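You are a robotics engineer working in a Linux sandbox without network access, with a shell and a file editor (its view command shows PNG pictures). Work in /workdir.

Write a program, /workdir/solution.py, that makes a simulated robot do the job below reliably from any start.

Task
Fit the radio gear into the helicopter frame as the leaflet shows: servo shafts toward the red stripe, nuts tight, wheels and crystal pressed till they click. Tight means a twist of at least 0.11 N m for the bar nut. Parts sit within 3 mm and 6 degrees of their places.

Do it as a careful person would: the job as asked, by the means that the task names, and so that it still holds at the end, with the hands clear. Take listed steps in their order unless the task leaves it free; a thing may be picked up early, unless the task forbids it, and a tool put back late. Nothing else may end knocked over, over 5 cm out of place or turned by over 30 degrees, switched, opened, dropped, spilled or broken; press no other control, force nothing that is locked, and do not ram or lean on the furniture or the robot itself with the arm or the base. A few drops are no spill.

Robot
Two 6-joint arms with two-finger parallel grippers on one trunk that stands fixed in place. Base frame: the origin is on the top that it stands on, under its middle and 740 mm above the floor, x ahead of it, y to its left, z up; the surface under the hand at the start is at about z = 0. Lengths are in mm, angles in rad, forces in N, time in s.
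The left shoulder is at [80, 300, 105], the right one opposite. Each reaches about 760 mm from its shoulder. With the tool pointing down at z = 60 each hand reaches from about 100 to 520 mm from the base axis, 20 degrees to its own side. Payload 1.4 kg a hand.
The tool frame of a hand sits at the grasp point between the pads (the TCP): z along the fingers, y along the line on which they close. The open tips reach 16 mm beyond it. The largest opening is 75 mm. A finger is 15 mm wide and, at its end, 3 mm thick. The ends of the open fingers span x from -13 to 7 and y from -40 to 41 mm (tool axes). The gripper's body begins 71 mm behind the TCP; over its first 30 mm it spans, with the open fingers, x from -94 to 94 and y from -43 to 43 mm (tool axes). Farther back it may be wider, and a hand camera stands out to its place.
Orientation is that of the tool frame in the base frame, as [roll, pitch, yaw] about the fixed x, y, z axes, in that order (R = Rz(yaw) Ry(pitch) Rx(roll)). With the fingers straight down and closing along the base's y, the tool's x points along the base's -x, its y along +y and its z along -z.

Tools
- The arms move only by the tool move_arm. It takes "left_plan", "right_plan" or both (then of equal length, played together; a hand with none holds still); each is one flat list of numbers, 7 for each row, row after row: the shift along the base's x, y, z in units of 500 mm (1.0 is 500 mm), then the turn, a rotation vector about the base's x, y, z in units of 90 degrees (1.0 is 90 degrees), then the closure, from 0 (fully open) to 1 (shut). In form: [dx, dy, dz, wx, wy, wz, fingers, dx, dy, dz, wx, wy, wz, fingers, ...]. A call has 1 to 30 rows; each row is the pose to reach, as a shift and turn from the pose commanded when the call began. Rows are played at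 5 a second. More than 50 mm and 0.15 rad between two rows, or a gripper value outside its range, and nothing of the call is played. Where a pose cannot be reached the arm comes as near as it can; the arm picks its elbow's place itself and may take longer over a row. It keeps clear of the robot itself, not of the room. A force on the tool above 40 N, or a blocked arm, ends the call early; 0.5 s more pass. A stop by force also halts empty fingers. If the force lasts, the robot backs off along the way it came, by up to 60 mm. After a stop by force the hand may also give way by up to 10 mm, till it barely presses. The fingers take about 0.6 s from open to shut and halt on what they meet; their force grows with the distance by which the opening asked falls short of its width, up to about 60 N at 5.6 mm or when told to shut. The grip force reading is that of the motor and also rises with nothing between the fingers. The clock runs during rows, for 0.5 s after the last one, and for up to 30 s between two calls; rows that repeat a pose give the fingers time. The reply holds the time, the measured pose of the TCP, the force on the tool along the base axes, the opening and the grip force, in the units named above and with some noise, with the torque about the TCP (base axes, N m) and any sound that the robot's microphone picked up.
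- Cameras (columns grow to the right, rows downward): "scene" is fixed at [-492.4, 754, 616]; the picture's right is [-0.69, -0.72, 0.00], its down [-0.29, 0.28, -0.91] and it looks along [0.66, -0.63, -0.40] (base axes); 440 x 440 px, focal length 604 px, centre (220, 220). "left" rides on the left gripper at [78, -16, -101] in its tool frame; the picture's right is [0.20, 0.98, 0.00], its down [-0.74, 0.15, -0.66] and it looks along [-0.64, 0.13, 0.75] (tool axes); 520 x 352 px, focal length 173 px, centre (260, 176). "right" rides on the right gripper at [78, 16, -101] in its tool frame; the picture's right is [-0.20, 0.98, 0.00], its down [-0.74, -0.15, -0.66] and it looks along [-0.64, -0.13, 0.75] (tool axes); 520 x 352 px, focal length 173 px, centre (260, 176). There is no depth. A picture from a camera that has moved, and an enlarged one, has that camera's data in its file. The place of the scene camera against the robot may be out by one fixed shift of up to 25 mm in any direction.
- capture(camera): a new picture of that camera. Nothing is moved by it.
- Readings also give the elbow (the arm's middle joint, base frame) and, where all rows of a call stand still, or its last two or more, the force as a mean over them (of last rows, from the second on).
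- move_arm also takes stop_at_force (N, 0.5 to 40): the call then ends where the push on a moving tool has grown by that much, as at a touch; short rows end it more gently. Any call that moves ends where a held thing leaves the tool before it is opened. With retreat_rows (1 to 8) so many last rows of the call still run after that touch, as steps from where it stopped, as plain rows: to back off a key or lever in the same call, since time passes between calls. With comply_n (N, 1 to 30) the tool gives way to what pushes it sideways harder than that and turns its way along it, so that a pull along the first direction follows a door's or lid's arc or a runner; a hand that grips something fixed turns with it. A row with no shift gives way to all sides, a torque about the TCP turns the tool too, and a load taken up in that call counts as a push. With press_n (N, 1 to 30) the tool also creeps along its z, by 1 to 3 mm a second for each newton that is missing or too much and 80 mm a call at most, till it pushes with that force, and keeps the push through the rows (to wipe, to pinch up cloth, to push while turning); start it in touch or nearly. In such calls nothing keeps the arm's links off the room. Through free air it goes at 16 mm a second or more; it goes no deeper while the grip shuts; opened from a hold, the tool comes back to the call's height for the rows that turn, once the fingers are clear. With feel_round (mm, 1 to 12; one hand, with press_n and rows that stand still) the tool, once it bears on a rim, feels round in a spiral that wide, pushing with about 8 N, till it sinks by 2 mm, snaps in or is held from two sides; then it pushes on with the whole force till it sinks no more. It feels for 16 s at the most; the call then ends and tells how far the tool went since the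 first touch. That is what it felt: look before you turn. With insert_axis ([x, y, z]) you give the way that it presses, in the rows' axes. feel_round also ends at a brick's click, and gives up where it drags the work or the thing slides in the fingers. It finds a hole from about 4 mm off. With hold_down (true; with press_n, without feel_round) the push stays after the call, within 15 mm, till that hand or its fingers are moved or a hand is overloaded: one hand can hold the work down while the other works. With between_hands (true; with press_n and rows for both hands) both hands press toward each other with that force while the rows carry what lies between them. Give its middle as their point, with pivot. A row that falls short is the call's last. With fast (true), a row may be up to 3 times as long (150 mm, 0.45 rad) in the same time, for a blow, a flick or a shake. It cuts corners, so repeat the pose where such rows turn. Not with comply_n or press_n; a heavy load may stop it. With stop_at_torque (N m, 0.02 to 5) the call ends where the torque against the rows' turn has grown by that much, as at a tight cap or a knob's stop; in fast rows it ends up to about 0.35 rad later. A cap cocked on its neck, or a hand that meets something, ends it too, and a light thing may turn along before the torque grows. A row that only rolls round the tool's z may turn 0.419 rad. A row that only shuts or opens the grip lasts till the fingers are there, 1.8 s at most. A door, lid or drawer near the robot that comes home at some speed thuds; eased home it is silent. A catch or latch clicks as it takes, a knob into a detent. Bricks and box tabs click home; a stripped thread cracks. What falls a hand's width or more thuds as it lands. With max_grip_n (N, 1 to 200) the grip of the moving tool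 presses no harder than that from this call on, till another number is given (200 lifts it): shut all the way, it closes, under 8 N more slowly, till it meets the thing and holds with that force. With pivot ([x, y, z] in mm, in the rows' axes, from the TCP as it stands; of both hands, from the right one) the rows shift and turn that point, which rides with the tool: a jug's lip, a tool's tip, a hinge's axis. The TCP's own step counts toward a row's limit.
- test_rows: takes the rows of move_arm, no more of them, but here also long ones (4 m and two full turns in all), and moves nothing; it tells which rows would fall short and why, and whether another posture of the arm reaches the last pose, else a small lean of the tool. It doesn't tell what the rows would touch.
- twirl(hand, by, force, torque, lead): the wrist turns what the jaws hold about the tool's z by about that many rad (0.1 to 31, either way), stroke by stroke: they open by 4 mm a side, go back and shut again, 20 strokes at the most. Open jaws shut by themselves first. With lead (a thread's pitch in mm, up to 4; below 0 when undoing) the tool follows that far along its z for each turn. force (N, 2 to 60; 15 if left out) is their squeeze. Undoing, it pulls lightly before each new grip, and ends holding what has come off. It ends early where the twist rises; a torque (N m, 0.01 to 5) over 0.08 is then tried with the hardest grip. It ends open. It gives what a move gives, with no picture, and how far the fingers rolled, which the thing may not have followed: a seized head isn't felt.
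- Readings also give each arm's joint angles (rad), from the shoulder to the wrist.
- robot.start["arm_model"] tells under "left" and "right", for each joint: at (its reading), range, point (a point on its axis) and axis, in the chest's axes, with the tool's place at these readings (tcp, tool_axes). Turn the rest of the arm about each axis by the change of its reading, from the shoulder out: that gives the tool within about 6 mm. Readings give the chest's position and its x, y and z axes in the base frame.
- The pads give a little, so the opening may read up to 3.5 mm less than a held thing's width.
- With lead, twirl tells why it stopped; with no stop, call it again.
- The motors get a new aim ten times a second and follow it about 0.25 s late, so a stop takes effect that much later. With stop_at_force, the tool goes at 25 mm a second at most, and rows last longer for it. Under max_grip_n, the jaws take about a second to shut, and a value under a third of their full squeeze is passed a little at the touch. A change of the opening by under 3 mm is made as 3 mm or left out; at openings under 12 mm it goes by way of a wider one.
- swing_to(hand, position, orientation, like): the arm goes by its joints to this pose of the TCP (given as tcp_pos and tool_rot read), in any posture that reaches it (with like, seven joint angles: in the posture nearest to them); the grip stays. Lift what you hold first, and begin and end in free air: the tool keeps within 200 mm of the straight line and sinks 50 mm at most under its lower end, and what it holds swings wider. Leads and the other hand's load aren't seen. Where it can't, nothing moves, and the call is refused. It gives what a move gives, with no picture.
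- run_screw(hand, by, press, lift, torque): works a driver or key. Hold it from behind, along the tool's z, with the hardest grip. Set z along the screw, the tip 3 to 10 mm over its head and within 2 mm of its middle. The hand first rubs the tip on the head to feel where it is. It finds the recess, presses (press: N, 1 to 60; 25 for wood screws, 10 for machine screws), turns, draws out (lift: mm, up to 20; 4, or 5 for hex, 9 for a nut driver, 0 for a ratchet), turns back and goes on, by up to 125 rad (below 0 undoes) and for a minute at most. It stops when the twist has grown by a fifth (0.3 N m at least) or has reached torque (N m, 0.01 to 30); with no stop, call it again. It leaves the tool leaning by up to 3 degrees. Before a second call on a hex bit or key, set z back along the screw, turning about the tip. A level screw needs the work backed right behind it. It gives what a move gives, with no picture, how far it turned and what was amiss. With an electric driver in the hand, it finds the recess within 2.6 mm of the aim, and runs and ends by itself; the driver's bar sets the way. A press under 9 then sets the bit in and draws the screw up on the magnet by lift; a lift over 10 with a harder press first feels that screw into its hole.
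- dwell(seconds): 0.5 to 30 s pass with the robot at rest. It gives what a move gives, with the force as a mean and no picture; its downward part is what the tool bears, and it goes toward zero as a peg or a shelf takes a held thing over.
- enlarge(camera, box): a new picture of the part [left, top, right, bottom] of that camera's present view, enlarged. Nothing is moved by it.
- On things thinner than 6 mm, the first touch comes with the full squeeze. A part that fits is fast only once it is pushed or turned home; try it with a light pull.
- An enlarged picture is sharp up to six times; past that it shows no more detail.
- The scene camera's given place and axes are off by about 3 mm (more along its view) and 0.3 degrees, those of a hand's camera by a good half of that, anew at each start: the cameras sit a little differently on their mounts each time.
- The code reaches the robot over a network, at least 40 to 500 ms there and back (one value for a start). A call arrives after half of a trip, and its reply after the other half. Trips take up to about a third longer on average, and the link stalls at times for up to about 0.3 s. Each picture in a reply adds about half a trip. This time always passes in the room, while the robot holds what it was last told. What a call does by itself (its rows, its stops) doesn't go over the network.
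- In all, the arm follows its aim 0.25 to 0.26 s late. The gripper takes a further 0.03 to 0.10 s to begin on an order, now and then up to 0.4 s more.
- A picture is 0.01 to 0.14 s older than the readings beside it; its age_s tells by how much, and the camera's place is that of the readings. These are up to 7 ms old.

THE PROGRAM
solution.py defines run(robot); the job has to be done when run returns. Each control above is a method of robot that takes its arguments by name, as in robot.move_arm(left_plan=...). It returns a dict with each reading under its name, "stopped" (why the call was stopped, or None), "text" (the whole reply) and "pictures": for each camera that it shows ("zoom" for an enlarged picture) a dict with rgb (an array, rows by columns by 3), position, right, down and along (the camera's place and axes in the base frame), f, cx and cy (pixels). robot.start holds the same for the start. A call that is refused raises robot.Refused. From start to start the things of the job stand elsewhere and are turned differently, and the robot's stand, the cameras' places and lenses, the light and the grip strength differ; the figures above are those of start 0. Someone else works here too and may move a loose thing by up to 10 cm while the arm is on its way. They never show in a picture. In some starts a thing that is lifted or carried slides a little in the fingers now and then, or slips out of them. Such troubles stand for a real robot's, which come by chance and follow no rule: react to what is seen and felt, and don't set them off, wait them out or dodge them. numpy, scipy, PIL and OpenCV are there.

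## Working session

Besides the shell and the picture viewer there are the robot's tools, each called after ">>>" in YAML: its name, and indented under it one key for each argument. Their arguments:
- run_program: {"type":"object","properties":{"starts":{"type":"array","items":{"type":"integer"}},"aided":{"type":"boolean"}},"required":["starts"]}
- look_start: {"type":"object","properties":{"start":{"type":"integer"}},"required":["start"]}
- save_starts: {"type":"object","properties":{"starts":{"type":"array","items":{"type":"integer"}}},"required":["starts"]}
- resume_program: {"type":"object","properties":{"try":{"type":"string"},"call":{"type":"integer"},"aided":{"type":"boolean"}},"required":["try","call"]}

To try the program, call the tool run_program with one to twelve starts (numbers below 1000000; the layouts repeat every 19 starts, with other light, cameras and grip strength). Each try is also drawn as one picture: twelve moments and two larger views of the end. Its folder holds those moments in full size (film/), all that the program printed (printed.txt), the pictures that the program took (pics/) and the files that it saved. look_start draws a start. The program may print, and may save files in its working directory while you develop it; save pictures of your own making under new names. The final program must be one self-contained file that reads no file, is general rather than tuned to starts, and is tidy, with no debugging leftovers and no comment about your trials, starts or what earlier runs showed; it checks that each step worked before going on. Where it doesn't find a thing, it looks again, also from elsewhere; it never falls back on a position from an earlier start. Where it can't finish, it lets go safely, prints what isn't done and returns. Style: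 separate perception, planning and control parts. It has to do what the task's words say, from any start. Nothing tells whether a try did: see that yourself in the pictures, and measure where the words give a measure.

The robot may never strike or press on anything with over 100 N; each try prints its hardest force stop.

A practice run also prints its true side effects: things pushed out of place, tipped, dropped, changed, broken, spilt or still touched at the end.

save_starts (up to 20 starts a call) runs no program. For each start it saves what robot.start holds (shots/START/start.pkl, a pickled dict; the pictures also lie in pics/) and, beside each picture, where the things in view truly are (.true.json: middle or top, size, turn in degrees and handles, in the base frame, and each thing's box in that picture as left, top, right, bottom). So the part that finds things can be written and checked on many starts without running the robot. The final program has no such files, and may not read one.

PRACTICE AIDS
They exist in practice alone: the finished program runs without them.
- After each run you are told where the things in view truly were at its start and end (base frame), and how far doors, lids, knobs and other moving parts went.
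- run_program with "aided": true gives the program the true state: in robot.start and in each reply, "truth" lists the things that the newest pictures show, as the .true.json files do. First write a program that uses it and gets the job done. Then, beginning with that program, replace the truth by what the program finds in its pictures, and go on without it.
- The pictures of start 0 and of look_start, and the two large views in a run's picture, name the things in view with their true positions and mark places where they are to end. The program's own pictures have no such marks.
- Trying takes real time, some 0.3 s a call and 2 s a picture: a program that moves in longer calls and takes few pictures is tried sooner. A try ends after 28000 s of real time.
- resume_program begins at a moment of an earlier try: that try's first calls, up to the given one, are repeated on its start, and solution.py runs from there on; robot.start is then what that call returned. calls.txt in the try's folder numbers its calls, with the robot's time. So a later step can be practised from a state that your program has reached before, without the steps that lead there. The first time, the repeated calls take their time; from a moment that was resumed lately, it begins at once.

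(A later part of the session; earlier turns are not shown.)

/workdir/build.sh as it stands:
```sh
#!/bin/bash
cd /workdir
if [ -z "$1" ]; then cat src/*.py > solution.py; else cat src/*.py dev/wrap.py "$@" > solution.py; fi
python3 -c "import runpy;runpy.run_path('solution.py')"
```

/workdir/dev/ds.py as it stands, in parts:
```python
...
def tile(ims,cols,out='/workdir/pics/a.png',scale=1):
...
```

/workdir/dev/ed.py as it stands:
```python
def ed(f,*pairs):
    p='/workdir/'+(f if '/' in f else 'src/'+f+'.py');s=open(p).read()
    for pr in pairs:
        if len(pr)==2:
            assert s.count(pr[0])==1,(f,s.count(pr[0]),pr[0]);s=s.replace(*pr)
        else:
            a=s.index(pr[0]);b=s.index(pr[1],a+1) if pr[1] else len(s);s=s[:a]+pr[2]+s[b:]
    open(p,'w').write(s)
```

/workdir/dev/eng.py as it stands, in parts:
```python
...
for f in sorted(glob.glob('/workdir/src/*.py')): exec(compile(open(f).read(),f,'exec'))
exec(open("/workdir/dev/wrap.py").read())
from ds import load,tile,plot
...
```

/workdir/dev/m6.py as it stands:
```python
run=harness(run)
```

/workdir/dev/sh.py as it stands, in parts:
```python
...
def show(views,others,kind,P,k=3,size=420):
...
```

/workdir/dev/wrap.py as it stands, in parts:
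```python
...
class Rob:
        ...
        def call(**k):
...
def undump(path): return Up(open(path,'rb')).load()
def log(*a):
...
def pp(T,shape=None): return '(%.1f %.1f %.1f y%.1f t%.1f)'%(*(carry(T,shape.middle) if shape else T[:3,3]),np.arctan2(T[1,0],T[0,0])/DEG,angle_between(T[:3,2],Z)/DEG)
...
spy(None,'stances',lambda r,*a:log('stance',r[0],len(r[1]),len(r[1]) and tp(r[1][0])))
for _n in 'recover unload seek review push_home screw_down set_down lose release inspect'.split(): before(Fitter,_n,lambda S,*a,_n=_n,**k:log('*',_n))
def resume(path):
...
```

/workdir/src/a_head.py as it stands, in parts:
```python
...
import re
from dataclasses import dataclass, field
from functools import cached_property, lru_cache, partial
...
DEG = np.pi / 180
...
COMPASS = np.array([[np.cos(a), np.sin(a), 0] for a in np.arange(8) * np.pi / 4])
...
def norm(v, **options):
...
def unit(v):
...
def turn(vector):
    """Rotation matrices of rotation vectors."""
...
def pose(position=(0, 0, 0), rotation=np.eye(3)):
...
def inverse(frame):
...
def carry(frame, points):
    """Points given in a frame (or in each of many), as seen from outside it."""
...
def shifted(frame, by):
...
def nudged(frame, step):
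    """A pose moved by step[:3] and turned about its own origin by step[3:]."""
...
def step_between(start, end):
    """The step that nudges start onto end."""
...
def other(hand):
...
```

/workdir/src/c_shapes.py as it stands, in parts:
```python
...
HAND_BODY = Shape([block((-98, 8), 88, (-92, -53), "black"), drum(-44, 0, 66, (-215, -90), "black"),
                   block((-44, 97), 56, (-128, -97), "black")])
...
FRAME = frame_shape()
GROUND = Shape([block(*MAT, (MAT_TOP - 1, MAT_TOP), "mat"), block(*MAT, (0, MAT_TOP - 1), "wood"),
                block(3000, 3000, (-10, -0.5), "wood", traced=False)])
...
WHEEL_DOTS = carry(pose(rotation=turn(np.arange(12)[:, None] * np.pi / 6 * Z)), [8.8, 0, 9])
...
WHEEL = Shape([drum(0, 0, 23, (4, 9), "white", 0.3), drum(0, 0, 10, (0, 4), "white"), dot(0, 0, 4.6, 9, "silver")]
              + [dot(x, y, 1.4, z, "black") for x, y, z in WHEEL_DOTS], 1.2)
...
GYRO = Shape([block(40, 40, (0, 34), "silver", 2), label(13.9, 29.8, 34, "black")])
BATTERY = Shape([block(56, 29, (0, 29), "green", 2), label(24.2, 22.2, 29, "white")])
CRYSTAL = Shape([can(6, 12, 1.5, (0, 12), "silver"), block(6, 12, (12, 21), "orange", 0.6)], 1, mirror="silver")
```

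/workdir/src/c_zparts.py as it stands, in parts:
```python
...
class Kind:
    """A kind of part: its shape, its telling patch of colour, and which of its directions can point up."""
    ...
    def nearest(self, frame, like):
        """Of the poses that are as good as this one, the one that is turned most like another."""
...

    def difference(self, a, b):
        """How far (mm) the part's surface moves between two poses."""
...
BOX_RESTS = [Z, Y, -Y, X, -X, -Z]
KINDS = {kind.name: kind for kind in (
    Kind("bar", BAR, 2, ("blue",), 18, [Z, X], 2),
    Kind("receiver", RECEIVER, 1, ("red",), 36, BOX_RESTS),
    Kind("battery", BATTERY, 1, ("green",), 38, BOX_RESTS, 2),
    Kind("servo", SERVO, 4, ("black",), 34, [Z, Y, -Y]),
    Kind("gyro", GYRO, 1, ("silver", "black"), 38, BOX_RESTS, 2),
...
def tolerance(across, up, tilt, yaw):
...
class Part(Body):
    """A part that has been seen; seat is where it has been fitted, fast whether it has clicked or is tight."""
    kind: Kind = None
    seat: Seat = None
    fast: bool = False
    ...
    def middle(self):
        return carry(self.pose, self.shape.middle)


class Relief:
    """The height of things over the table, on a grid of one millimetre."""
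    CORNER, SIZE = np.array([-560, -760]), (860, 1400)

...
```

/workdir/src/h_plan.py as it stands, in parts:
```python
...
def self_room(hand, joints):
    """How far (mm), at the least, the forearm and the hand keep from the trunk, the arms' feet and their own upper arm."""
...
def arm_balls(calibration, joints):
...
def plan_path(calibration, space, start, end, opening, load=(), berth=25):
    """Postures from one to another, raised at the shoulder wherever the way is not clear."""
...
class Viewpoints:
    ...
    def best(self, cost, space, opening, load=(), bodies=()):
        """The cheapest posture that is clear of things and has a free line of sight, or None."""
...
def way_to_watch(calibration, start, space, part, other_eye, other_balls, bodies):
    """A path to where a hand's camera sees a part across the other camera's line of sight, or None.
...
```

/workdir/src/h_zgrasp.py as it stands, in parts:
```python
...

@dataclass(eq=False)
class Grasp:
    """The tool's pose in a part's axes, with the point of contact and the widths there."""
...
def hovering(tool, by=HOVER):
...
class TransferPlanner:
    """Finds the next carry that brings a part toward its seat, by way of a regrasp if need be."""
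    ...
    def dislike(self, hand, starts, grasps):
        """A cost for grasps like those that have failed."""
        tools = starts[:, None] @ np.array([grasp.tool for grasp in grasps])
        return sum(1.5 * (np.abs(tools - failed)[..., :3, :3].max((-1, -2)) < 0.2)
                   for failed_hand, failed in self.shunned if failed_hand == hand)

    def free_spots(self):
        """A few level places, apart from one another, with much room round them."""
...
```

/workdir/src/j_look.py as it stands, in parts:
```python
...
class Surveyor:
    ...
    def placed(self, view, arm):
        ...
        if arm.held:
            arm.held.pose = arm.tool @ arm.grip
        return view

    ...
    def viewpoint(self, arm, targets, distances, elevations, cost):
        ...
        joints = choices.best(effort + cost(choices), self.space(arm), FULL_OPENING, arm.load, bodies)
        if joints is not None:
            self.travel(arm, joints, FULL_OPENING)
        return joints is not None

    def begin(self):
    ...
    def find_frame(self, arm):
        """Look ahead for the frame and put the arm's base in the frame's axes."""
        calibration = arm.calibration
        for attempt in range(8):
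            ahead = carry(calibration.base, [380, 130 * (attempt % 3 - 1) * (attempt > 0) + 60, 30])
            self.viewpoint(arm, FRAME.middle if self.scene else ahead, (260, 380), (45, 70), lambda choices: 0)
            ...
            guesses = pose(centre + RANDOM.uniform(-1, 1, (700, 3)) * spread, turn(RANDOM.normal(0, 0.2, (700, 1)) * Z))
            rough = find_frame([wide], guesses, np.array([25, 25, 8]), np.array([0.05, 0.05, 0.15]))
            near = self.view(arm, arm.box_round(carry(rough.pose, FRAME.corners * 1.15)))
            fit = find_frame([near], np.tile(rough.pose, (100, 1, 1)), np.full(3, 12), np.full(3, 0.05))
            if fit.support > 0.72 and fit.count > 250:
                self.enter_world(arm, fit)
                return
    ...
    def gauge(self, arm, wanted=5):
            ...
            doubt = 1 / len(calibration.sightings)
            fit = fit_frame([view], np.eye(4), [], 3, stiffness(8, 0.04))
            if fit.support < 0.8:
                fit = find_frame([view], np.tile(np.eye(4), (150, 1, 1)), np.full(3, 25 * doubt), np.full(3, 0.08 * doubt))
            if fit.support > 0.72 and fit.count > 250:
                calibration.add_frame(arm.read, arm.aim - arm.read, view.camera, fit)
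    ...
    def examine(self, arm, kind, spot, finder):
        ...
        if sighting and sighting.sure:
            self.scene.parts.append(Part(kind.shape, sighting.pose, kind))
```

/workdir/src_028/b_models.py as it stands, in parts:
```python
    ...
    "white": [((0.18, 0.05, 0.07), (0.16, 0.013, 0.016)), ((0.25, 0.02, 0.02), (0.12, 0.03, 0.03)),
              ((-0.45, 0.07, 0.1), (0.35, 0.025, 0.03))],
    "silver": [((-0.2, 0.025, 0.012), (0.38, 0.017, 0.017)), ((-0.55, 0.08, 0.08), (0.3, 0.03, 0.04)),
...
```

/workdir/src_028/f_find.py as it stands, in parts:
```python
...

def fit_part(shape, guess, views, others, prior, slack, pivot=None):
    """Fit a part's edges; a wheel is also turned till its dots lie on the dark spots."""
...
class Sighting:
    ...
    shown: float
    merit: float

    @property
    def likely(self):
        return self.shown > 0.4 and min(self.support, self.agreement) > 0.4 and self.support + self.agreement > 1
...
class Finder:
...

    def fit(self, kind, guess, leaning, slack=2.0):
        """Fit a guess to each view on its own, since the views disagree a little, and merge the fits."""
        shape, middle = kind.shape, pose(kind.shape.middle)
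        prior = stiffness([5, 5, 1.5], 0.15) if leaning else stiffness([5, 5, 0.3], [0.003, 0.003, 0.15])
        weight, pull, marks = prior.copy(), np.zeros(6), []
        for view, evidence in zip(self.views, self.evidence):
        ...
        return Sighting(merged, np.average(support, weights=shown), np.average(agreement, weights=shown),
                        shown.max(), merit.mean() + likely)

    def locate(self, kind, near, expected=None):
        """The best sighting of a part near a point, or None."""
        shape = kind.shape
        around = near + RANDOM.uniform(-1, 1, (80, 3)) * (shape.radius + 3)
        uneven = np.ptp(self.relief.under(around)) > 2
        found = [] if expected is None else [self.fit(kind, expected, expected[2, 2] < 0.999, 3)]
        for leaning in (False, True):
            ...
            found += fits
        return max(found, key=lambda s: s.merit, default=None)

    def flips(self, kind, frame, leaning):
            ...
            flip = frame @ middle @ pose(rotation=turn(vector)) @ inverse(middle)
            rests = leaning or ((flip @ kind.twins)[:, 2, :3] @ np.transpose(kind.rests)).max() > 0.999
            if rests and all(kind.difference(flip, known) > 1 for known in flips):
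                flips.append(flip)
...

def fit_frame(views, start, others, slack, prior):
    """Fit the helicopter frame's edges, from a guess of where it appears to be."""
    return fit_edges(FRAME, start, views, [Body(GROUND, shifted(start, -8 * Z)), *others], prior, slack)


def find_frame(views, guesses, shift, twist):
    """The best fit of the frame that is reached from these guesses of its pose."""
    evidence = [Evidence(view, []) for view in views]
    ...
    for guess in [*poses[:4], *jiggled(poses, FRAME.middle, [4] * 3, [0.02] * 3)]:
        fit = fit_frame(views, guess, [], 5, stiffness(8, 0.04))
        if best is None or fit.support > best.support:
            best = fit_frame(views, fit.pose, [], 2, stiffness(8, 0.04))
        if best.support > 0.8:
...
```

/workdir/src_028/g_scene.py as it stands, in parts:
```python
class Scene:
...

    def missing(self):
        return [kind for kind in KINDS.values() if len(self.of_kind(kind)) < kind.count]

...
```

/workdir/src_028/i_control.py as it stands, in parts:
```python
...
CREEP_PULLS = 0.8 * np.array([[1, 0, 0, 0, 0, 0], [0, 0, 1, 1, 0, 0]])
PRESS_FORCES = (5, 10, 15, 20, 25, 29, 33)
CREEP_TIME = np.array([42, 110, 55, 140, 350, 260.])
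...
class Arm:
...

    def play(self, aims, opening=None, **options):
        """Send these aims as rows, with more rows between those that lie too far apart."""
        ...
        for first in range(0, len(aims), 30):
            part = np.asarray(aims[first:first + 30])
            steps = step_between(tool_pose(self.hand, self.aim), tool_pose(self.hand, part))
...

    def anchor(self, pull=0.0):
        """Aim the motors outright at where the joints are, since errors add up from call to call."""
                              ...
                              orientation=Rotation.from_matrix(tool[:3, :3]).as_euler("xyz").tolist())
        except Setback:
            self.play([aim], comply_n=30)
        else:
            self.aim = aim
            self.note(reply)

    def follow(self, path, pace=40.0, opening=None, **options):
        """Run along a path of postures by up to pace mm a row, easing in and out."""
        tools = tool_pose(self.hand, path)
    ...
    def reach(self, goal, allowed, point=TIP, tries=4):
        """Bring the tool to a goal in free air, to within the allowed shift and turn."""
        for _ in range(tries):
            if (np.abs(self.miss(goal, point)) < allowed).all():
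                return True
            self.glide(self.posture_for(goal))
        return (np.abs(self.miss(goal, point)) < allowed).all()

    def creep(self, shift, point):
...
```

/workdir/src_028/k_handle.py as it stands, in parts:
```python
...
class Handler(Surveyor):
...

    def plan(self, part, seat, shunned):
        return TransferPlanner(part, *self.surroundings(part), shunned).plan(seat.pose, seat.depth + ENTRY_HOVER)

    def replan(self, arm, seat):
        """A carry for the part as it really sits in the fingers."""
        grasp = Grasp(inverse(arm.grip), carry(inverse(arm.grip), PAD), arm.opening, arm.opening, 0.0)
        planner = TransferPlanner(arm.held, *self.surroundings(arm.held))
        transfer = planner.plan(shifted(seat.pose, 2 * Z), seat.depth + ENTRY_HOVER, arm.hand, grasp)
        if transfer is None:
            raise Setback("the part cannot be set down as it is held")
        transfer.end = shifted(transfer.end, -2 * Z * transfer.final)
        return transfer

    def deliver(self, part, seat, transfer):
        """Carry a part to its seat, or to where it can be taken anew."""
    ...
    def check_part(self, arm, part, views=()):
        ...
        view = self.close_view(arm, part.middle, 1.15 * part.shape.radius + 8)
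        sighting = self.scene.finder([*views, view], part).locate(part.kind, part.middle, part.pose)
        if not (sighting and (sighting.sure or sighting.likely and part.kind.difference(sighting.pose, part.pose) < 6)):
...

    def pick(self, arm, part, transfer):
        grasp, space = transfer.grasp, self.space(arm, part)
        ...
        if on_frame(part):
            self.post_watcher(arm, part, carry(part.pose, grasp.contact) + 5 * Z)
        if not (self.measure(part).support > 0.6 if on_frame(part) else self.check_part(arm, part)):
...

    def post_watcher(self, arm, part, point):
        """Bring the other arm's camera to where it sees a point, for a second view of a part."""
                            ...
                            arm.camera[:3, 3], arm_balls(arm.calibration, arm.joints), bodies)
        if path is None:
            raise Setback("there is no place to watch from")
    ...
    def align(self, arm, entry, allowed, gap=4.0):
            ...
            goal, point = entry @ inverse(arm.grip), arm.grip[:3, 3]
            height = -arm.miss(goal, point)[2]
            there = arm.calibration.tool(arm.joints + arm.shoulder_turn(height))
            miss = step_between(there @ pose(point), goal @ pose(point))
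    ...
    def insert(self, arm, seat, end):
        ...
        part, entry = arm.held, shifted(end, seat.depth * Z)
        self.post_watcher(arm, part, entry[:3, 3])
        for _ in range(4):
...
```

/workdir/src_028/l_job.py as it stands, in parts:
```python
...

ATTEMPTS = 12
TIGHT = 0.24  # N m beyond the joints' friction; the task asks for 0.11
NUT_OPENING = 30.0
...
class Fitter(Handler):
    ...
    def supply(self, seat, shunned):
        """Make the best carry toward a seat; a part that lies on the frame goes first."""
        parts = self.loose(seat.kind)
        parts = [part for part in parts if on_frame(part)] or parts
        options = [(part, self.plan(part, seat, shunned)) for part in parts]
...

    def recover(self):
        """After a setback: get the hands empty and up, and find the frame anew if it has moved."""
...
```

View /workdir/pics/a.png

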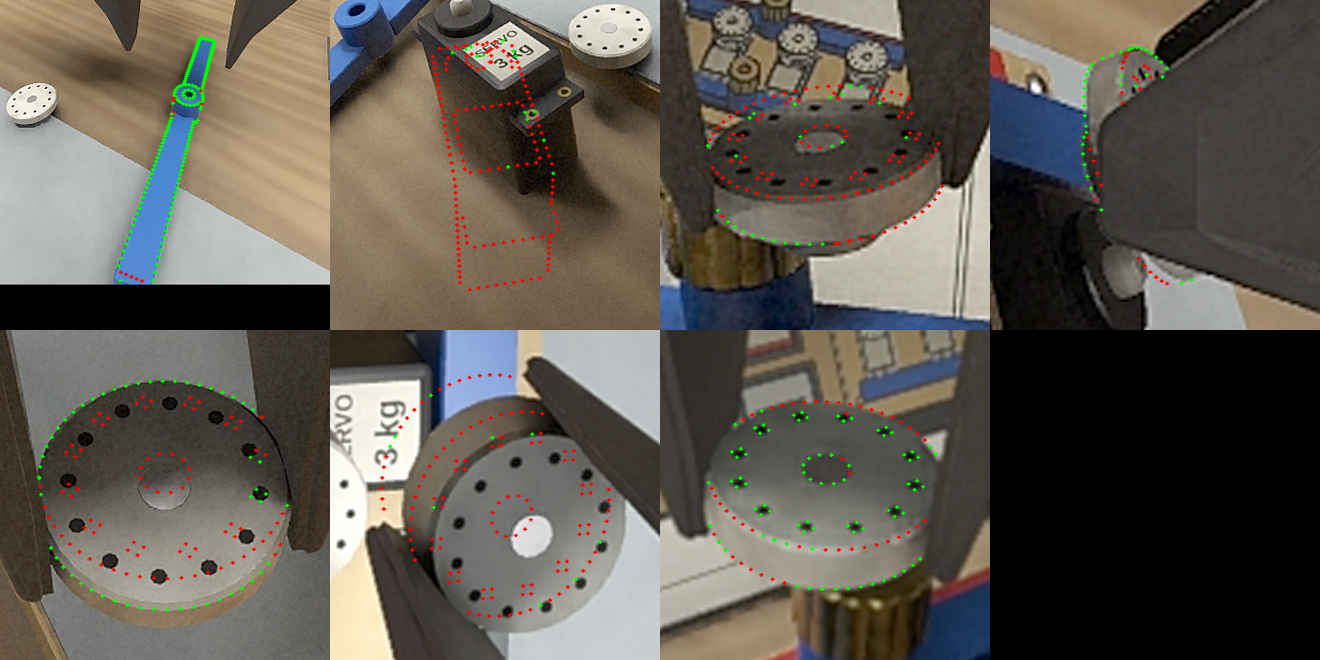

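```bash
cd /workdir && cat > /tmp/e4.py <<'E'
import sys;sys.path.insert(0,'/workdir/dev')
from ed import ed
ed('b_models',('''((-0.45, 0.07, 0.1), (0.35, 0.025, 0.03))],''','''((-0.45, 0.07, 0.1), (0.35, 0.025, 0.03)), ((-1.2, 0.09, 0.14), (0.4, 0.025, 0.035))],'''))
ed('f_find',('def fit_part','@dataclass\nclass Sighting','''def on_holes(guess, views, prior):
    """The pose near a wheel's guessed one at which its ring of holes lies on dark spots."""
    spread = np.linalg.cholesky(np.linalg.inv(prior + stiffness(2, 0.06)))
    ring = np.vstack([WHEEL_DOTS, WHEEL_DOTS @ turn(15 * DEG * Z), WHEEL_DOTS * [0.75, 0.75, 1]])

    def vary(poses, scale):
        steps = RANDOM.normal(0, 0.3 * scale, (len(poses), 7))
        return nudged(poses, steps[:, :6] @ spread.T) @ pose(rotation=turn(0.15 * steps[:, 6:] * Z))

    def score(poses):
        value = -0.01 * norm(poses[:, :3, 3] - guess[:3, 3])
        for view in views:
            light = np.log(view.sample(view.project(carry(poses, ring))[0], 1).sum(-1) + 0.01)
            hole, between, within = np.split(light, 3, 1)
            value += np.clip(np.minimum(between, within) - hole - 0.05, 0, 0.6).mean(1)
        return value

    return climb(vary(np.tile(guess, (2000, 1, 1)), 5), score, vary, 6)[0][0]


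def fit_part(shape, guess, views, others, prior, slack, pivot=None, start=None):
    """Fit a part's edges, held near a guess by a prior; a wheel is also tried on its ring of holes."""
    fit = fit_edges(shape, guess if start is None else start, views, others, prior, slack, guess, pivot)
    if shape is not WHEEL:
        return fit
    start = on_holes(fit.pose, views, prior)
    again = fit_edges(shape, start, views, others, prior, 0.4, KINDS["wheel"].nearest(guess, start))
    return max(fit, again, key=lambda fit: fit.support)


def track(part, views, others, prior, tool=None):
    """Fit a part near where it is believed to be; if that fits badly, seek it farther off.

    A part in a tool's fingers can only slide and turn between the pads.
    """
    shape = part.shape
    pivot = shape.middle if tool is None else carry(inverse(part.pose) @ tool, PAD)
    fits = [fit_part(shape, part.pose, views, others, prior, 1.5, pivot)]
    if tool is None:
        shift, twist, axes = np.full(3, 5.0), np.full(3, 0.2), np.eye(3)
    else:
        shift, twist, axes = np.array([5, 0.3, 5]), np.array([0.01, 0.25, 0.01]), tool

    def merit(fit):
        step = step_between(part.kind.nearest(fit.pose, part.pose), part.pose)
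        surprise = min(0.02 * norm(step[:3]) + 0.5 * norm(step[3:]), 0.12)
        return (fit.support - 0.3) * min(fit.count / max(fits[0].count, 1), 1.3) ** 0.5 - surprise

    def vary(poses, scale):
        return jiggled(poses, pivot, shift * scale, twist * scale, axes)

    if fits[0].support < 0.85:
        fits += [fit_part(shape, part.pose, views, others, prior, 1, pivot, shifted(part.pose, 2.5 * axes[:3, :3] @ way))
                 for way in (X, -X, Z, -Z)]
    if max(fits, key=merit).support < 0.76:
        evidence = [Evidence(view, others) for view in views]
        guesses, _ = climb(vary(np.tile(part.pose, (200, 1, 1)), 1),
                           lambda poses: sum(seen.gain(shape, poses) for seen in evidence), vary)
        fits += [fit_part(shape, guess, views, others, stiffness(shift / 2, twist / 2, axes), 2, pivot)
                 for guess in guesses[:6:2]]
    return max(fits, key=merit)


'''))
E
python3 /tmp/e4.py && cat > dev/w10.py <<'E'
from eng import *
import collections
R=collections.defaultdict(list)
for f in sorted(glob.glob('../runs/%s*/d/*sight_%s*.pkl'%(sys.argv[1],sys.argv[2] if len(sys.argv)>2 else ''))):
    views,others,kind,(P,prior,tool),old=undump(f)
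    if old.support>0.85 and kind.name!='wheel': continue
    t=time.time();r=track(Part(kind.shape,P,kind),views,others,prior,tool);d=kind.difference(r.pose,old.pose)
    R[kind.name].append((old.support,r.support,time.time()-t))
    if d>1.5 or r.support<.6: print(f.split('start')[1][:10].replace('/d/',':'),kind.name,len(views),'T' if tool is not None else '-','%.2f>%.2f d%.1f moved %.1f>%.1f'%(old.support,r.support,d,kind.difference(old.pose,P),kind.difference(r.pose,P)))
for k,v in R.items(): print(k,len(v),np.mean(v,0))
E
cd dev; python3 w10.py 028
```

```text
190:0705 nut 1 T 0.56>0.57 d0.1 moved 0.5>0.4
190:0931 wheel 2 T 0.48>0.73 d2.3 moved 0.7>2.9
190:1298 wheel 2 - 0.37>0.73 d6.5 moved 4.6>5.1
191:1142 wheel 1 T 0.52>0.58 d0.8 moved 1.0>1.5
191:1145 wheel 1 T 0.51>0.56 d0.8 moved 0.2>0.6
191:1149 wheel 2 T 0.46>0.55 d0.3 moved 1.8>1.6
191:1153 wheel 2 T 0.35>0.43 d0.5 moved 0.8>1.1
191:1378 wheel 2 T 0.80>0.67 d1.8 moved 0.3>2.0
191:1382 wheel 2 T 0.79>0.65 d2.2 moved 0.2>2.2
191:1386 wheel 2 T 0.81>0.68 d1.9 moved 0.0>2.0
191:1390 wheel 2 T 0.80>0.66 d1.7 moved 0.1>1.8
191:1398 wheel 2 T 0.79>0.68 d1.9 moved 0.2>1.8
191:1402 wheel 2 T 0.80>0.62 d2.0 moved 0.1>2.0
191:1410 wheel 2 T 0.80>0.66 d2.0 moved 0.1>2.0
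191:1414 wheel 2 T 0.79>0.65 d1.7 moved 0.1>1.8
191:1418 wheel 2 T 0.79>0.64 d2.0 moved 0.1>2.0
191:1426 wheel 2 T 0.79>0.66 d2.1 moved 0.1>2.0
191:1430 wheel 2 T 0.81>0.64 d1.6 moved 0.1>1.7
191:1676 wheel 2 T 0.77>0.65 d2.6 moved 0.1>2.5
191:2071 gyro 1 - 0.24>0.25 d11.7 moved 54.4>53.0
191:2073 gyro 1 - 0.23>0.28 d37.5 moved 60.8>42.4
191:2075 gyro 1 - 0.35>0.39 d21.5 moved 28.8>49.1
192:0224 servo 1 T 0.69>0.71 d1.8 moved 4.6>3.1
192:0262 servo 2 T 0.66>0.61 d1.9 moved 0.3>1.7
193:1140 wheel 2 T 0.72>0.77 d1.8 moved 1.9>1.4
194:0272 servo 1 T 0.68>0.76 d1.8 moved 0.6>1.2
194:0799 nut 2 T 0.59>0.59 d0.1 moved 0.3>0.3
194:1075 wheel 2 T 0.62>0.76 d2.2 moved 1.1>3.2
194:1118 wheel 2 T 0.42>0.53 d0.6 moved 3.1>3.2
194:1149 wheel 2 T 0.54>0.58 d0.4 moved 3.6>3.8
194:1193 wheel 1 T 0.46>0.83 d5.0 moved 5.5>2.2
194:1246 wheel 2 T 0.48>0.78 d5.3 moved 5.4>0.2
194:1250 wheel 2 T 0.45>0.80 d3.1 moved 0.5>3.6
194:1254 wheel 2 T 0.45>0.80 d4.3 moved 0.9>3.8
194:1646 wheel 1 T 0.48>0.83 d3.2 moved 3.5>0.9
196:0155 servo 1 T 0.61>0.58 d1.9 moved 1.9>0.3
196:0173 servo 2 T 0.61>0.60 d0.2 moved 0.2>0.2
197:0108 servo 1 T 0.77>0.72 d2.7 moved 2.1>0.6
197:0297 servo 1 T 0.67>0.70 d2.1 moved 1.4>1.0
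197:0751 nut 2 T 0.54>0.54 d0.2 moved 0.5>0.4
197:0760 nut 2 T 0.58>0.60 d0.3 moved 0.5>0.6
197:1100 wheel 1 T 0.53>0.81 d4.0 moved 3.8>6.7
197:1227 wheel 2 T 0.74>0.66 d1.6 moved 0.1>1.5
197:1239 wheel 2 T 0.73>0.66 d3.6 moved 0.2>3.5
197:1243 wheel 2 T 0.76>0.66 d2.0 moved 0.2>1.9
197:1251 wheel 2 T 0.74>0.63 d1.7 moved 0.1>1.7
197:1263 wheel 2 T 0.79>0.65 d3.3 moved 0.1>3.4
197:1806 wheel 2 T 0.73>0.74 d2.6 moved 3.5>0.8
servo 260 [0.75 0.74 0.15]
bar 39 [0.82 0.83 0.08]
nut 99 [0.75 0.76 0.11]
wheel 712 [0.76 0.78 0.54]
receiver 2 [0.83 0.84 0.1 ]
gyro 44 [0.72 0.73 0.16]
crystal 8 [0.75 0.76 0.15]
battery 9 [0.82 0.83 0.08]
```

```bash
cd /workdir/dev && cat > s2.py <<'E'
from sh import *
ims=[]
for a in sys.argv[1:]:
    r,s,n=a.split(':');f=glob.glob(f'/workdir/runs/{r}_start{s}*/d/{int(n):04d}_sight*.pkl')[0];views,others,kind,(P,prior,tool),old=undump(f)
    r=track(Part(kind.shape,P,kind),views,others,prior,tool);print(pp(P),pp(old.pose),old.support,old.count,pp(r.pose),r.support,r.count)
    ims+=show(views,others,kind,old.pose,size=300)+show(views,others,kind,r.pose,size=300)
tile(ims,4)
E
python3 s2.py 028:191:1402 028:197:1239 028:191:1153
```

```text
(10.9 -121.4 74.3 y-75.2 t0.6) (10.9 -121.4 74.2 y-62.2 t0.7) 0.8009806082854444 208 (10.9 -122.4 72.6 y-62.7 t0.8) 0.6224127343011396 215
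(8.1 -121.9 73.5 y150.0 t0.6) (8.1 -122.0 73.6 y142.9 t0.5) 0.7308137682578904 173 (6.9 -120.7 70.8 y142.2 t1.4) 0.6652245379714793 198
(11.4 -121.1 71.6 y-0.3 t0.1) (12.0 -121.3 71.9 y10.7 t0.2) 0.35047483109907007 161 (12.4 -121.4 71.7 y-0.3 t0.2) 0.42908360433447074 128
```

View /workdir/pics/a.png

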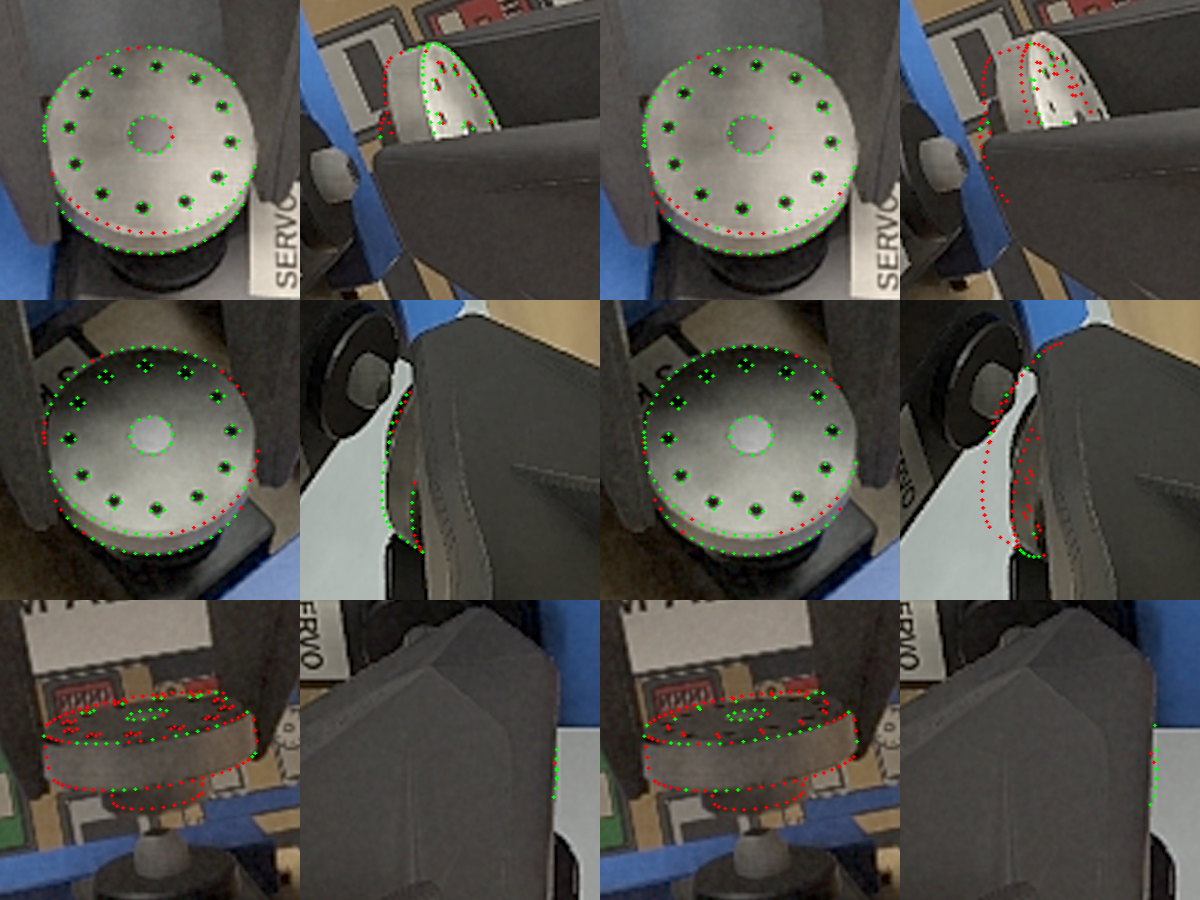

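```bash
cd /workdir && cat > /tmp/e5.py <<'E'
import sys;sys.path.insert(0,'/workdir/dev')
from ed import ed
ed('f_find',('''    start = on_holes(fit.pose, views, prior)
''','def track','''    holes, turned_like = on_holes(fit.pose, views, prior), KINDS["wheel"].nearest
    return max((fit_edges(shape, start, views, others, prior, 0.7, turned_like(guess, holes))
                for start in (turned_like(fit.pose, holes), holes)), key=lambda fit: fit.support)


'''),('value = -0.01 * norm(','value = -0.02 * norm('))
E
python3 /tmp/e5.py; cd dev; python3 w10.py '028_start19[0147]' wheel
```

```text
190:0931 wheel 2 T 0.48>0.72 d2.3 moved 0.7>2.9
190:1298 wheel 2 - 0.37>0.73 d6.5 moved 4.6>5.1
191:1149 wheel 2 T 0.46>0.56 d0.2 moved 1.8>1.7
191:1153 wheel 2 T 0.35>0.44 d0.2 moved 0.8>0.8
194:1075 wheel 2 T 0.62>0.78 d2.2 moved 1.1>3.2
194:1193 wheel 1 T 0.46>0.83 d4.9 moved 5.5>2.1
194:1246 wheel 2 T 0.48>0.78 d5.3 moved 5.4>0.2
194:1250 wheel 2 T 0.45>0.79 d3.0 moved 0.5>3.5
194:1254 wheel 2 T 0.45>0.80 d3.5 moved 0.9>3.1
194:1646 wheel 1 T 0.48>0.84 d3.2 moved 3.5>1.0
194:1780 wheel 2 T 0.81>0.79 d2.4 moved 1.3>1.1
197:1100 wheel 1 T 0.53>0.81 d3.9 moved 3.8>6.7
wheel 670 [0.77 0.79 0.58]
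```

```bash
cd /workdir && cat > /tmp/e6.py <<'E'
import sys;sys.path.insert(0,'/workdir/dev')
from ed import ed
ed('i_control',('PRESS_FORCES = (5, 10, 15, 20, 25, 29, 33)','PRESS_FORCES = (5, 10, 15, 20, 24, 28)'),
('''    def play(self, aims''','''    def rows(self, aims, openings):
        """The argument that has the robot run through these aims and openings."""
        steps = step_between(tool_pose(self.hand, self.aim), tool_pose(self.hand, aims))
        closure = np.clip(1 - np.broadcast_to(openings, len(aims)) / FULL_OPENING, 0, 1)
        return {f"{self.hand}_plan": np.c_[steps[:, :3] / 500, steps[:, 3:] / (90 * DEG), closure].ravel().tolist()}

    def can_follow(self, postures, opening):
        """Whether the robot itself finds that the arm can run through these postures."""
        aims = [self.aim_for(joints, 0) for joints in postures]
        return "fall short" not in self.call("test_rows", **self.rows(aims, opening))["text"]

    def play(self, aims'''),
('''            part = np.asarray(aims[first''','    def anchor','''            some = slice(first, first + 30)
            reply = self.call("move_arm", **self.rows(aims[some], openings[some]), **options)
            self.aim, self.asked_opening = aims[some][-1], openings[some][-1]
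            self.note(reply)
            shortfall = re.search(r"short by ([\\d.]+) mm and ([\\d.]+) rad", reply["text"])
            if shortfall and float(shortfall[1]) + 100 * float(shortfall[2]) > 15:
                raise Setback("the arm fell short")

'''),
('''        except Setback:
            self.play([aim], comply_n=30)
        else:
            self.aim = aim
            self.note(reply)
''','''            self.aim = aim
            self.note(reply)
        except Setback:
            self.play([aim], comply_n=30)
'''),
('''        for _ in range(tries):
            if (np.abs(self.miss(goal, point)) < allowed).all():
                return True
            self.glide(self.posture_for(goal))
        return (np.abs(self.miss(goal, point)) < allowed).all()
''','''        for attempt in range(tries):
            if (np.abs(self.miss(goal, point)) < allowed).all():
                return
            if attempt:
                self.anchor()
            self.glide(self.posture_for(goal))
        if (np.abs(self.miss(goal, point)) > allowed + tolerance(3, 3, 3, 3)).any():
            raise Setback("the hand did not get there")
'''))
ed('c_zparts',('''    """A part that has been seen; seat is where it has been fitted, fast whether it has clicked or is tight."""
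    kind: Kind = None
''','''    """A part that has been seen, with the certainty of its pose and the looks taken at it from round about.

    seat is where it has been fitted, fast whether it has clicked or is tight.
    """
    kind: Kind = None
    information: np.ndarray = None
    studied: bool = False
    out_of_reach: bool = False
'''))
ed('g_scene',('if len(self.of_kind(kind)) < kind.count]','if sum(not part.out_of_reach for part in self.of_kind(kind)) < kind.count]'))
ed('f_find',('''    merit: float

''','''    merit: float
    information: np.ndarray

'''),
('leaning, slack=2.0):','leaning, slack=2.0, known=0):'),
('''        prior = stiffness([5, 5, 1.5], 0.15) if leaning else stiffness([5, 5, 0.3], [0.003, 0.003, 0.15])
''','''        prior = stiffness([5, 5, 1.5], 0.15) + known if leaning else stiffness([5, 5, 0.3], [0.003, 0.003, 0.15])
'''),
('merit.mean() + likely)','merit.mean() + likely, weight)'),
('''    def locate(self, kind, near, expected=None):
        """The best sighting of a part near a point, or None."""
''','''    def relocate(self, part):
        """The best sighting of a known part, which is favoured where it is believed to be."""
        known = 0 if part.information is None else loosened(part.information, 2, 0.02)
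        expected = self.fit(part.kind, part.pose, part.pose[2, 2] < 0.999, 3, known)
        expected.merit += 0.15 * expected.sure
        return self.locate(part.kind, part.middle, [expected])

    def locate(self, kind, near, expected=()):
        """The best sighting of a part near a point, or None."""
'''),
('''[] if expected is None else [self.fit(kind, expected, expected[2, 2] < 0.999, 3)]''','list(expected)'),
('def find_frame(views, guesses, shift, twist):\n    """The best fit of the frame that is reached from these guesses of its pose."""','def find_frame(views, guesses, shift, twist, fitted=()):\n    """The best fit of the frame, with these parts in it, that is reached from some guesses of its pose."""'),
('fit_frame(views, guess, [], 5,','fit_frame(views, guess, fitted, 5,'),('fit_frame(views, fit.pose, [], 2,','fit_frame(views, fit.pose, fitted, 2,'),
('def fit_frame(views, start, others, slack, prior):','def fit_frame(views, start, fitted, slack, prior):'),
('''    return fit_edges(FRAME, start, views, [Body(GROUND, shifted(start, -8 * Z)), *others], prior, slack)''',
'''    others = [Body(GROUND, shifted(start, -8 * Z))] + [Body(part.shape, start @ part.pose) for part in fitted]
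    return fit_edges(FRAME, start, views, others, prior, slack)'''))
ed('j_look',('''        if joints is not None:
            self.travel(arm, joints, FULL_OPENING)
        return joints is not None
''','''        if joints is None:
            return False
        try:
            self.travel(arm, joints, FULL_OPENING)
        except Setback:
            arm.anchor()
            return False
        return True
'''),
('''        calibration = arm.calibration
        for attempt in range(8):''','''        calibration, fitted = arm.calibration, self.scene.fitted() if self.scene else []
        for attempt in range(8):'''),
('np.array([0.05, 0.05, 0.15]))','np.array([0.05, 0.05, 0.15]), fitted)'),('np.full(3, 0.05))','np.full(3, 0.05), fitted)'),
('''            if fit.support > 0.72 and fit.count > 250:
                self.enter''','''            if fit.support > 0.72 and fit.count > 250 - 5 * len(fitted):
                self.enter'''),
('''        calibration = arm.calibration

        def sameness''','''        calibration, fitted = arm.calibration, self.scene.fitted()

        def sameness'''),
('fit_frame([view], np.eye(4), [], 3,','fit_frame([view], np.eye(4), fitted, 3,'),
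('''                fit = find_frame([view], np.tile(np.eye(4), (150, 1, 1)), np.full(3, 25 * doubt), np.full(3, 0.08 * doubt))
            if fit.support > 0.72 and fit.count > 250:''','''                guesses = np.tile(np.eye(4), (150, 1, 1))
                fit = find_frame([view], guesses, np.full(3, 25 * doubt), np.full(3, 0.08 * doubt), fitted)
            if fit.support > 0.72 and fit.count > 250 - 5 * len(fitted):'''),
('Part(kind.shape, sighting.pose, kind)','Part(kind.shape, sighting.pose, kind, sighting.information)'))
ed('g_scene',('''    def missing(self)''','''    def fitted(self):
        return [part for part in self.parts if part.seat]

    def missing(self)'''))
ed('h_zgrasp',('''        """A cost for grasps like those that have failed."""''','    def free_spots','''        """A cost for grasps like those that have failed."""
        tools = starts[:, None] @ np.array([grasp.tool for grasp in grasps])
        return sum(np.where((np.abs(tools - failed) < [0.2, 0.2, 0.2, 20]).all((-1, -2)), cost, 0)
                   for failed_hand, failed, cost in self.shunned if failed_hand == hand)

'''))
ed('k_handle',('''    def plan(self, part''','    def replan','''    def plan(self, part, seat, shunned):
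        return TransferPlanner(part, *self.surroundings(part), shunned).plan(seat.pose, seat.depth + ENTRY_HOVER)

    def attainable(self, transfer):
        """Whether the hand can get to a grasp; close to its own body, the robot is asked."""
        arm, tool = self.arms[transfer.hand], transfer.start @ transfer.grasp.tool
        postures = arm.calibration.joints(np.array([hovering(tool), *shifted(tool, 5 * COMPASS[::2])]))
        if self_room(arm.hand, postures).min() > 5:
            return True
        self.rest(self.arms[other(arm.hand)])
        path = plan_path(arm.calibration, self.space(arm), arm.joints, postures[0], FULL_OPENING)
        return arm.can_follow([*path[::len(path) // 24 + 1], *postures], max(transfer.grasp.span + 22, 50))

'''),
('''        sighting = self.scene.finder([*views''','    def pick','''        sighting = self.scene.finder([*views, view], part).relocate(part)
        if not (sighting.sure or sighting.likely and part.kind.difference(sighting.pose, part.pose) < 6):
            return None
        part.pose, part.information = part.kind.nearest(sighting.pose, part.pose), sighting.information
        return view

    def study(self, part):
        """Look at an awkward part, and at what is round it, from two sides."""
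        views, nearer = [], self.nearer_hand(part.middle)

        def likeness(choices):
            return sum(4 * unit(choices.eyes - part.middle) @ unit(view.eye - part.middle) for view in views)

        for arm in [self.arms[nearer]] * 3 + [self.arms[other(nearer)]] * 2:
            if len(views) < 2 and part in self.scene.parts and self.viewpoint(arm, part.middle, (200, 300), (42, 68), likeness):
                views += filter(None, [self.check_part(arm, part, views)])
                self.scan(arm)
        part.studied = True
        if not views or part not in self.scene.parts:
            self.lose(part)

'''),
('self.post_watcher(arm, part, carry(part.pose, grasp.contact) + 5 * Z)','self.post_watcher(arm, part, part.pose, arm.tool)'),
('''    def post_watcher''','        if path is None','''    def post_watcher(self, arm, part, place, tool):
        """Bring the other arm's camera to where it sees a part at a place, past this arm's tool."""
        watcher = self.arms[other(arm.hand)]
        bodies = [*self.scene.bodies(part), Body(HAND_BODY, tool), Body(arm.fingers.shape, tool), *arm.bodies()]
        postures = arm.calibration.joints(np.array([arm.tool, shifted(tool, -25 * Z), hovering(tool)]))
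        path = way_to_watch(watcher.calibration, watcher.joints, self.space(watcher, part), Body(part.shape, place),
                            (tool @ arm.calibration.mount)[:3, 3],
                            arm_balls(arm.calibration, postures[np.isfinite(postures).all(1)]), bodies)
'''),
('self.post_watcher(arm, part, entry[:3, 3])','self.post_watcher(arm, part, entry, entry @ inverse(arm.grip))'),
('''        arm.held.pose = arm.tool @ arm.grip
        arm.held = None''','''        arm.held.pose, arm.held.information = arm.tool @ arm.grip, None
        arm.held = None'''))
ed('l_job',('''        parts = self.loose(seat.kind)
''','    def recover','''        for _ in range(12):
            parts = [part for part in self.loose(seat.kind) if not part.out_of_reach]
            if not parts:
                return self.look_for_more(seat.kind)
            options = [(part, self.plan(part, seat, shunned)) for part in list(filter(on_frame, parts)) or parts]
            part, transfer = min(options, key=lambda option: option[1].cost if option[1] else np.inf)
            if not part.studied and (transfer is None or transfer.cost > AWKWARD_COST or part.leaning):
                return self.study(part)
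            if transfer is None:
                part.out_of_reach = True
                continue
            attainable = self.attainable(transfer)
            shunned.append((transfer.hand, transfer.start @ transfer.grasp.tool, 1.0 if attainable else np.inf))
            if attainable:
                return self.deliver(part, seat, transfer)

    def look_for_more(self, kind):
        """Search the bench; if no other part of a kind turns up, give those out of reach a new look."""
        self.seek(kind)
        if all(part.out_of_reach for part in self.loose(kind)):
            for part in self.loose(kind):
                part.out_of_reach = part.studied = False

'''),('ATTEMPTS = 12\n','ATTEMPTS = 16\nAWKWARD_COST = 8.0\n'))
ed('c_zparts',('''        return carry(self.pose, self.shape.middle)
''','''        return carry(self.pose, self.shape.middle)

    @property
    def leaning(self):
        return not self.kind.lies_flat(self.pose, 0.997)
'''),('''    def difference(self''','''    def lies_flat(self, frame, cosine=0.999):
        """Whether a pose is one in which the part rests on level ground."""
        return ((frame @ self.twins)[:, 2, :3] @ np.transpose(self.rests)).max() > cosine

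    def difference(self'''))
ed('f_find',('''            rests = leaning or ((flip @ kind.twins)[:, 2, :3] @ np.transpose(kind.rests)).max() > 0.999
            if rests and all''','''            if (leaning or kind.lies_flat(flip)) and all'''))
ed('dev/wrap.py',("'recover unload","'study recover unload"))
E
python3 /tmp/e6.py && ./build.sh dev/m6.py && cd dev && python3 - <<'E'
from sh import *
ims=[]
for f in sorted(glob.glob('../runs/028*/d/*loc_gyro.pkl'))+sorted(glob.glob('../runs/028*/d/*loc_battery.pkl'))+sorted(glob.glob('../runs/028*/d/*loc_receiver.pkl'))[:3]:
    views,b,kind,near,r=undump(f)
    if not(r and r.sure and r.pose[2,2]>.9): continue
    v=views[-1];g=np.stack([*np.mgrid[24:-24:120j,24:-24:120j],np.full((120,120),kind.shape.high[2])],-1)
    im=v.sample(v.project(carry(r.pose,g))[0]);ims.append((255*im**(1/2.6)).astype(np.uint8))
tile(ims,10)
E
```

```text
(no output)
```

View /workdir/pics/a.png

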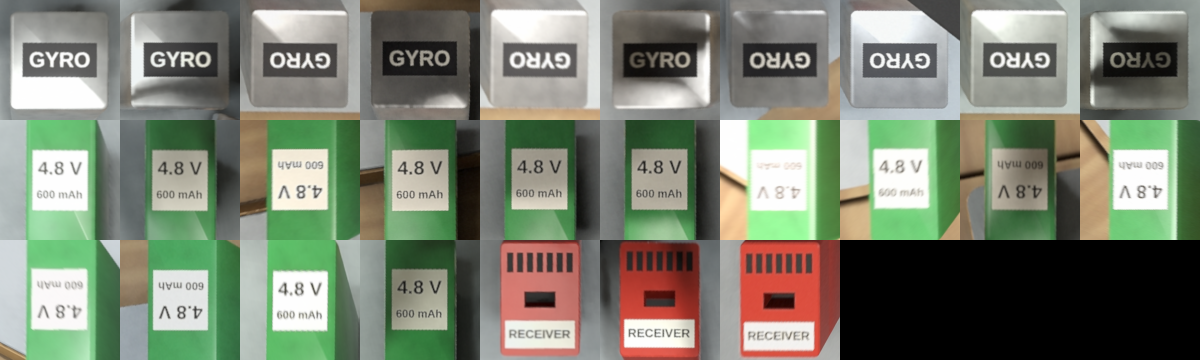

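```bash
cd /workdir && cat > /tmp/e7.py <<'E'
import sys;sys.path.insert(0,'/workdir/dev')
from ed import ed
ed('c_shapes',('''1, mirror="silver")
''','''1, mirror="silver")
# What is printed on a top, each line with the x of its middle, its height and its width, and whether it is light or dark.
LETTERING = {GYRO: ([("GYRO", -0.2, 6.6, 24.6)], 1), BATTERY: ([("4.8 V", 4.4, 5.4, 17.6), ("600 mAh", -6.2, 3.4, 18.4)], -1)}
'''))
ed('c_zparts',('38, BOX_RESTS, 2),\n    Kind("servo"','38, BOX_RESTS),\n    Kind("servo"'),('38, BOX_RESTS, 2)','38, BOX_RESTS)'))
ed('f_find',('def fit_part','''def fine_detail(picture):
    detail = cv2.GaussianBlur(picture, (0, 0), 2) - cv2.GaussianBlur(picture, (0, 0), 5)
    return detail - detail[::-1, ::-1]


@lru_cache
def lettering_pattern(shape):
    """How a top's lettering differs from itself turned half round, at four pixels to the millimetre."""
    (lines, shade), top = LETTERING[shape], np.zeros((81, 113), np.float32)
    for text, x, height, width in lines:
        drawn = cv2.putText(np.zeros((100, 400), np.uint8), text, (10, 70), cv2.FONT_HERSHEY_SIMPLEX, 2, 255, 6)
        left, high, across, down = cv2.boundingRect(drawn)
        line = cv2.resize(drawn[high:high + down, left:left + across], (round(4 * width), round(4 * height)))
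        row, column = round(40.5 - 4 * x - 2 * height), round(56.5 - 2 * width)
        top[row:row + len(line), column:column + line.shape[1]] = line
    return shade * fine_detail(top)


def right_way_round(shape, frame, views):
    """A part's pose, turned half round if its lettering reads that way."""
    if shape not in LETTERING:
        return frame
    top = carry(frame, np.dstack([*np.mgrid[10:-10:81j, 14:-14:113j], np.full((81, 113), shape.high[2])]))
    pattern, likeness = lettering_pattern(shape), [0]
    telling = np.abs(pattern) > 0.1 * pattern.max()
    for view in views:
        if unit(view.eye - top[40, 56]) @ frame[:3, 2] > 0.25:
            seen = fine_detail(np.log(view.sample(view.project(top)[0]).sum(-1) + 0.01))
            likeness.append(unit(seen[telling]) @ unit(pattern[telling]))
    return frame @ pose(rotation=turn(np.pi * Z)) if max(likeness, key=abs) < -0.3 else frame


def fit_part'''),
('''    return max(fits, key=merit)
''','''    best = max(fits, key=merit)
    return replace(best, pose=right_way_round(shape, best.pose, views))
'''),
('''        return max(found, key=lambda s: s.merit, default=None)
''','''        best = max(found, key=lambda s: s.merit, default=None)
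        return best and replace(best, pose=right_way_round(shape, best.pose, self.views))
'''))
ed('a_head',('import dataclass, field','import dataclass, replace'))
ed('k_handle',('''            height = -arm.miss(goal, point)[2]
''','''            if norm(arm.miss(goal, point)[3:]) > 25 * DEG:
                raise Setback("the part has turned in the fingers")
            height = -arm.miss(goal, point)[2]
'''))
E
python3 /tmp/e7.py && ./build.sh dev/m6.py && cd dev && python3 - <<'E'
from sh import *
import eng,builtins
L=[]
def mx(*a,**k):
    r=builtins.max(*a,**k)
    if k.get('key') is abs: L.append(r)
    return r
eng.max=mx
for n in ('gyro','battery'):
    for f in sorted(glob.glob('../runs/028*/d/*loc_%s.pkl'%n)):
        views,b,kind,near,r=undump(f)
        if r and r.sure and r.pose[2,2]>.9: right_way_round(kind.shape,r.pose,views)
    print(n,np.array(L));L.clear()
    for f in sorted(glob.glob('../runs/028*/d/*sight_%s.pkl'%n)):
        views,b,kind,_,r=undump(f);right_way_round(kind.shape,r.pose,views)
    print(n,np.array(L).round(1));L.clear()
print(cv2.__version__)
E
```

```text
gyro [ 0.81  0.31 -0.72  0.35 -0.67  0.74 -0.66 -0.52 -0.7  -0.87]
gyro [ 0.7  0.7  0.7  0.5  0.5  0.5  0.5  0.7  0.7  0.7  0.7  0.7  0.8  0.8  0.8  0.2  0.8  0.1  0.  -0.   0.   0.   0.   0.7  0.8  0.8  0.5  0.4  0.5  0.4  0.4  0.5  0.4  0.4  0.5
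  0.7 -0.7 -0.8 -0.8 -0.8 -0.8 -0.7 -0.8 -0.7 -0.8 -0.8 -0.8 -0.8 -0.7 -0.7]
battery [ 0.69  0.68 -0.71  0.68  0.44  0.5  -0.52  0.36 -0.69 -0.64 -0.67 -0.57  0.66  0.52]
battery [ 0.6  0.5  0.5  0.6  0.5  0.6  0.6  0.5  0.5  0.4  0.6  0.5  0.5  0.5  0.5  0.6  0.6  0.5  0.6  0.7 -0.7 -0.6 -0.6 -0.6 -0.5 -0.6 -0.6 -0.6 -0.6 -0.6 -0.6 -0.6 -0.6 -0.6 -0.6
 -0.7  0.5  0.5  0.5  0.5  0.5  0.5  0.5  0.5  0.5  0.5  0.5]
4.12.0
```

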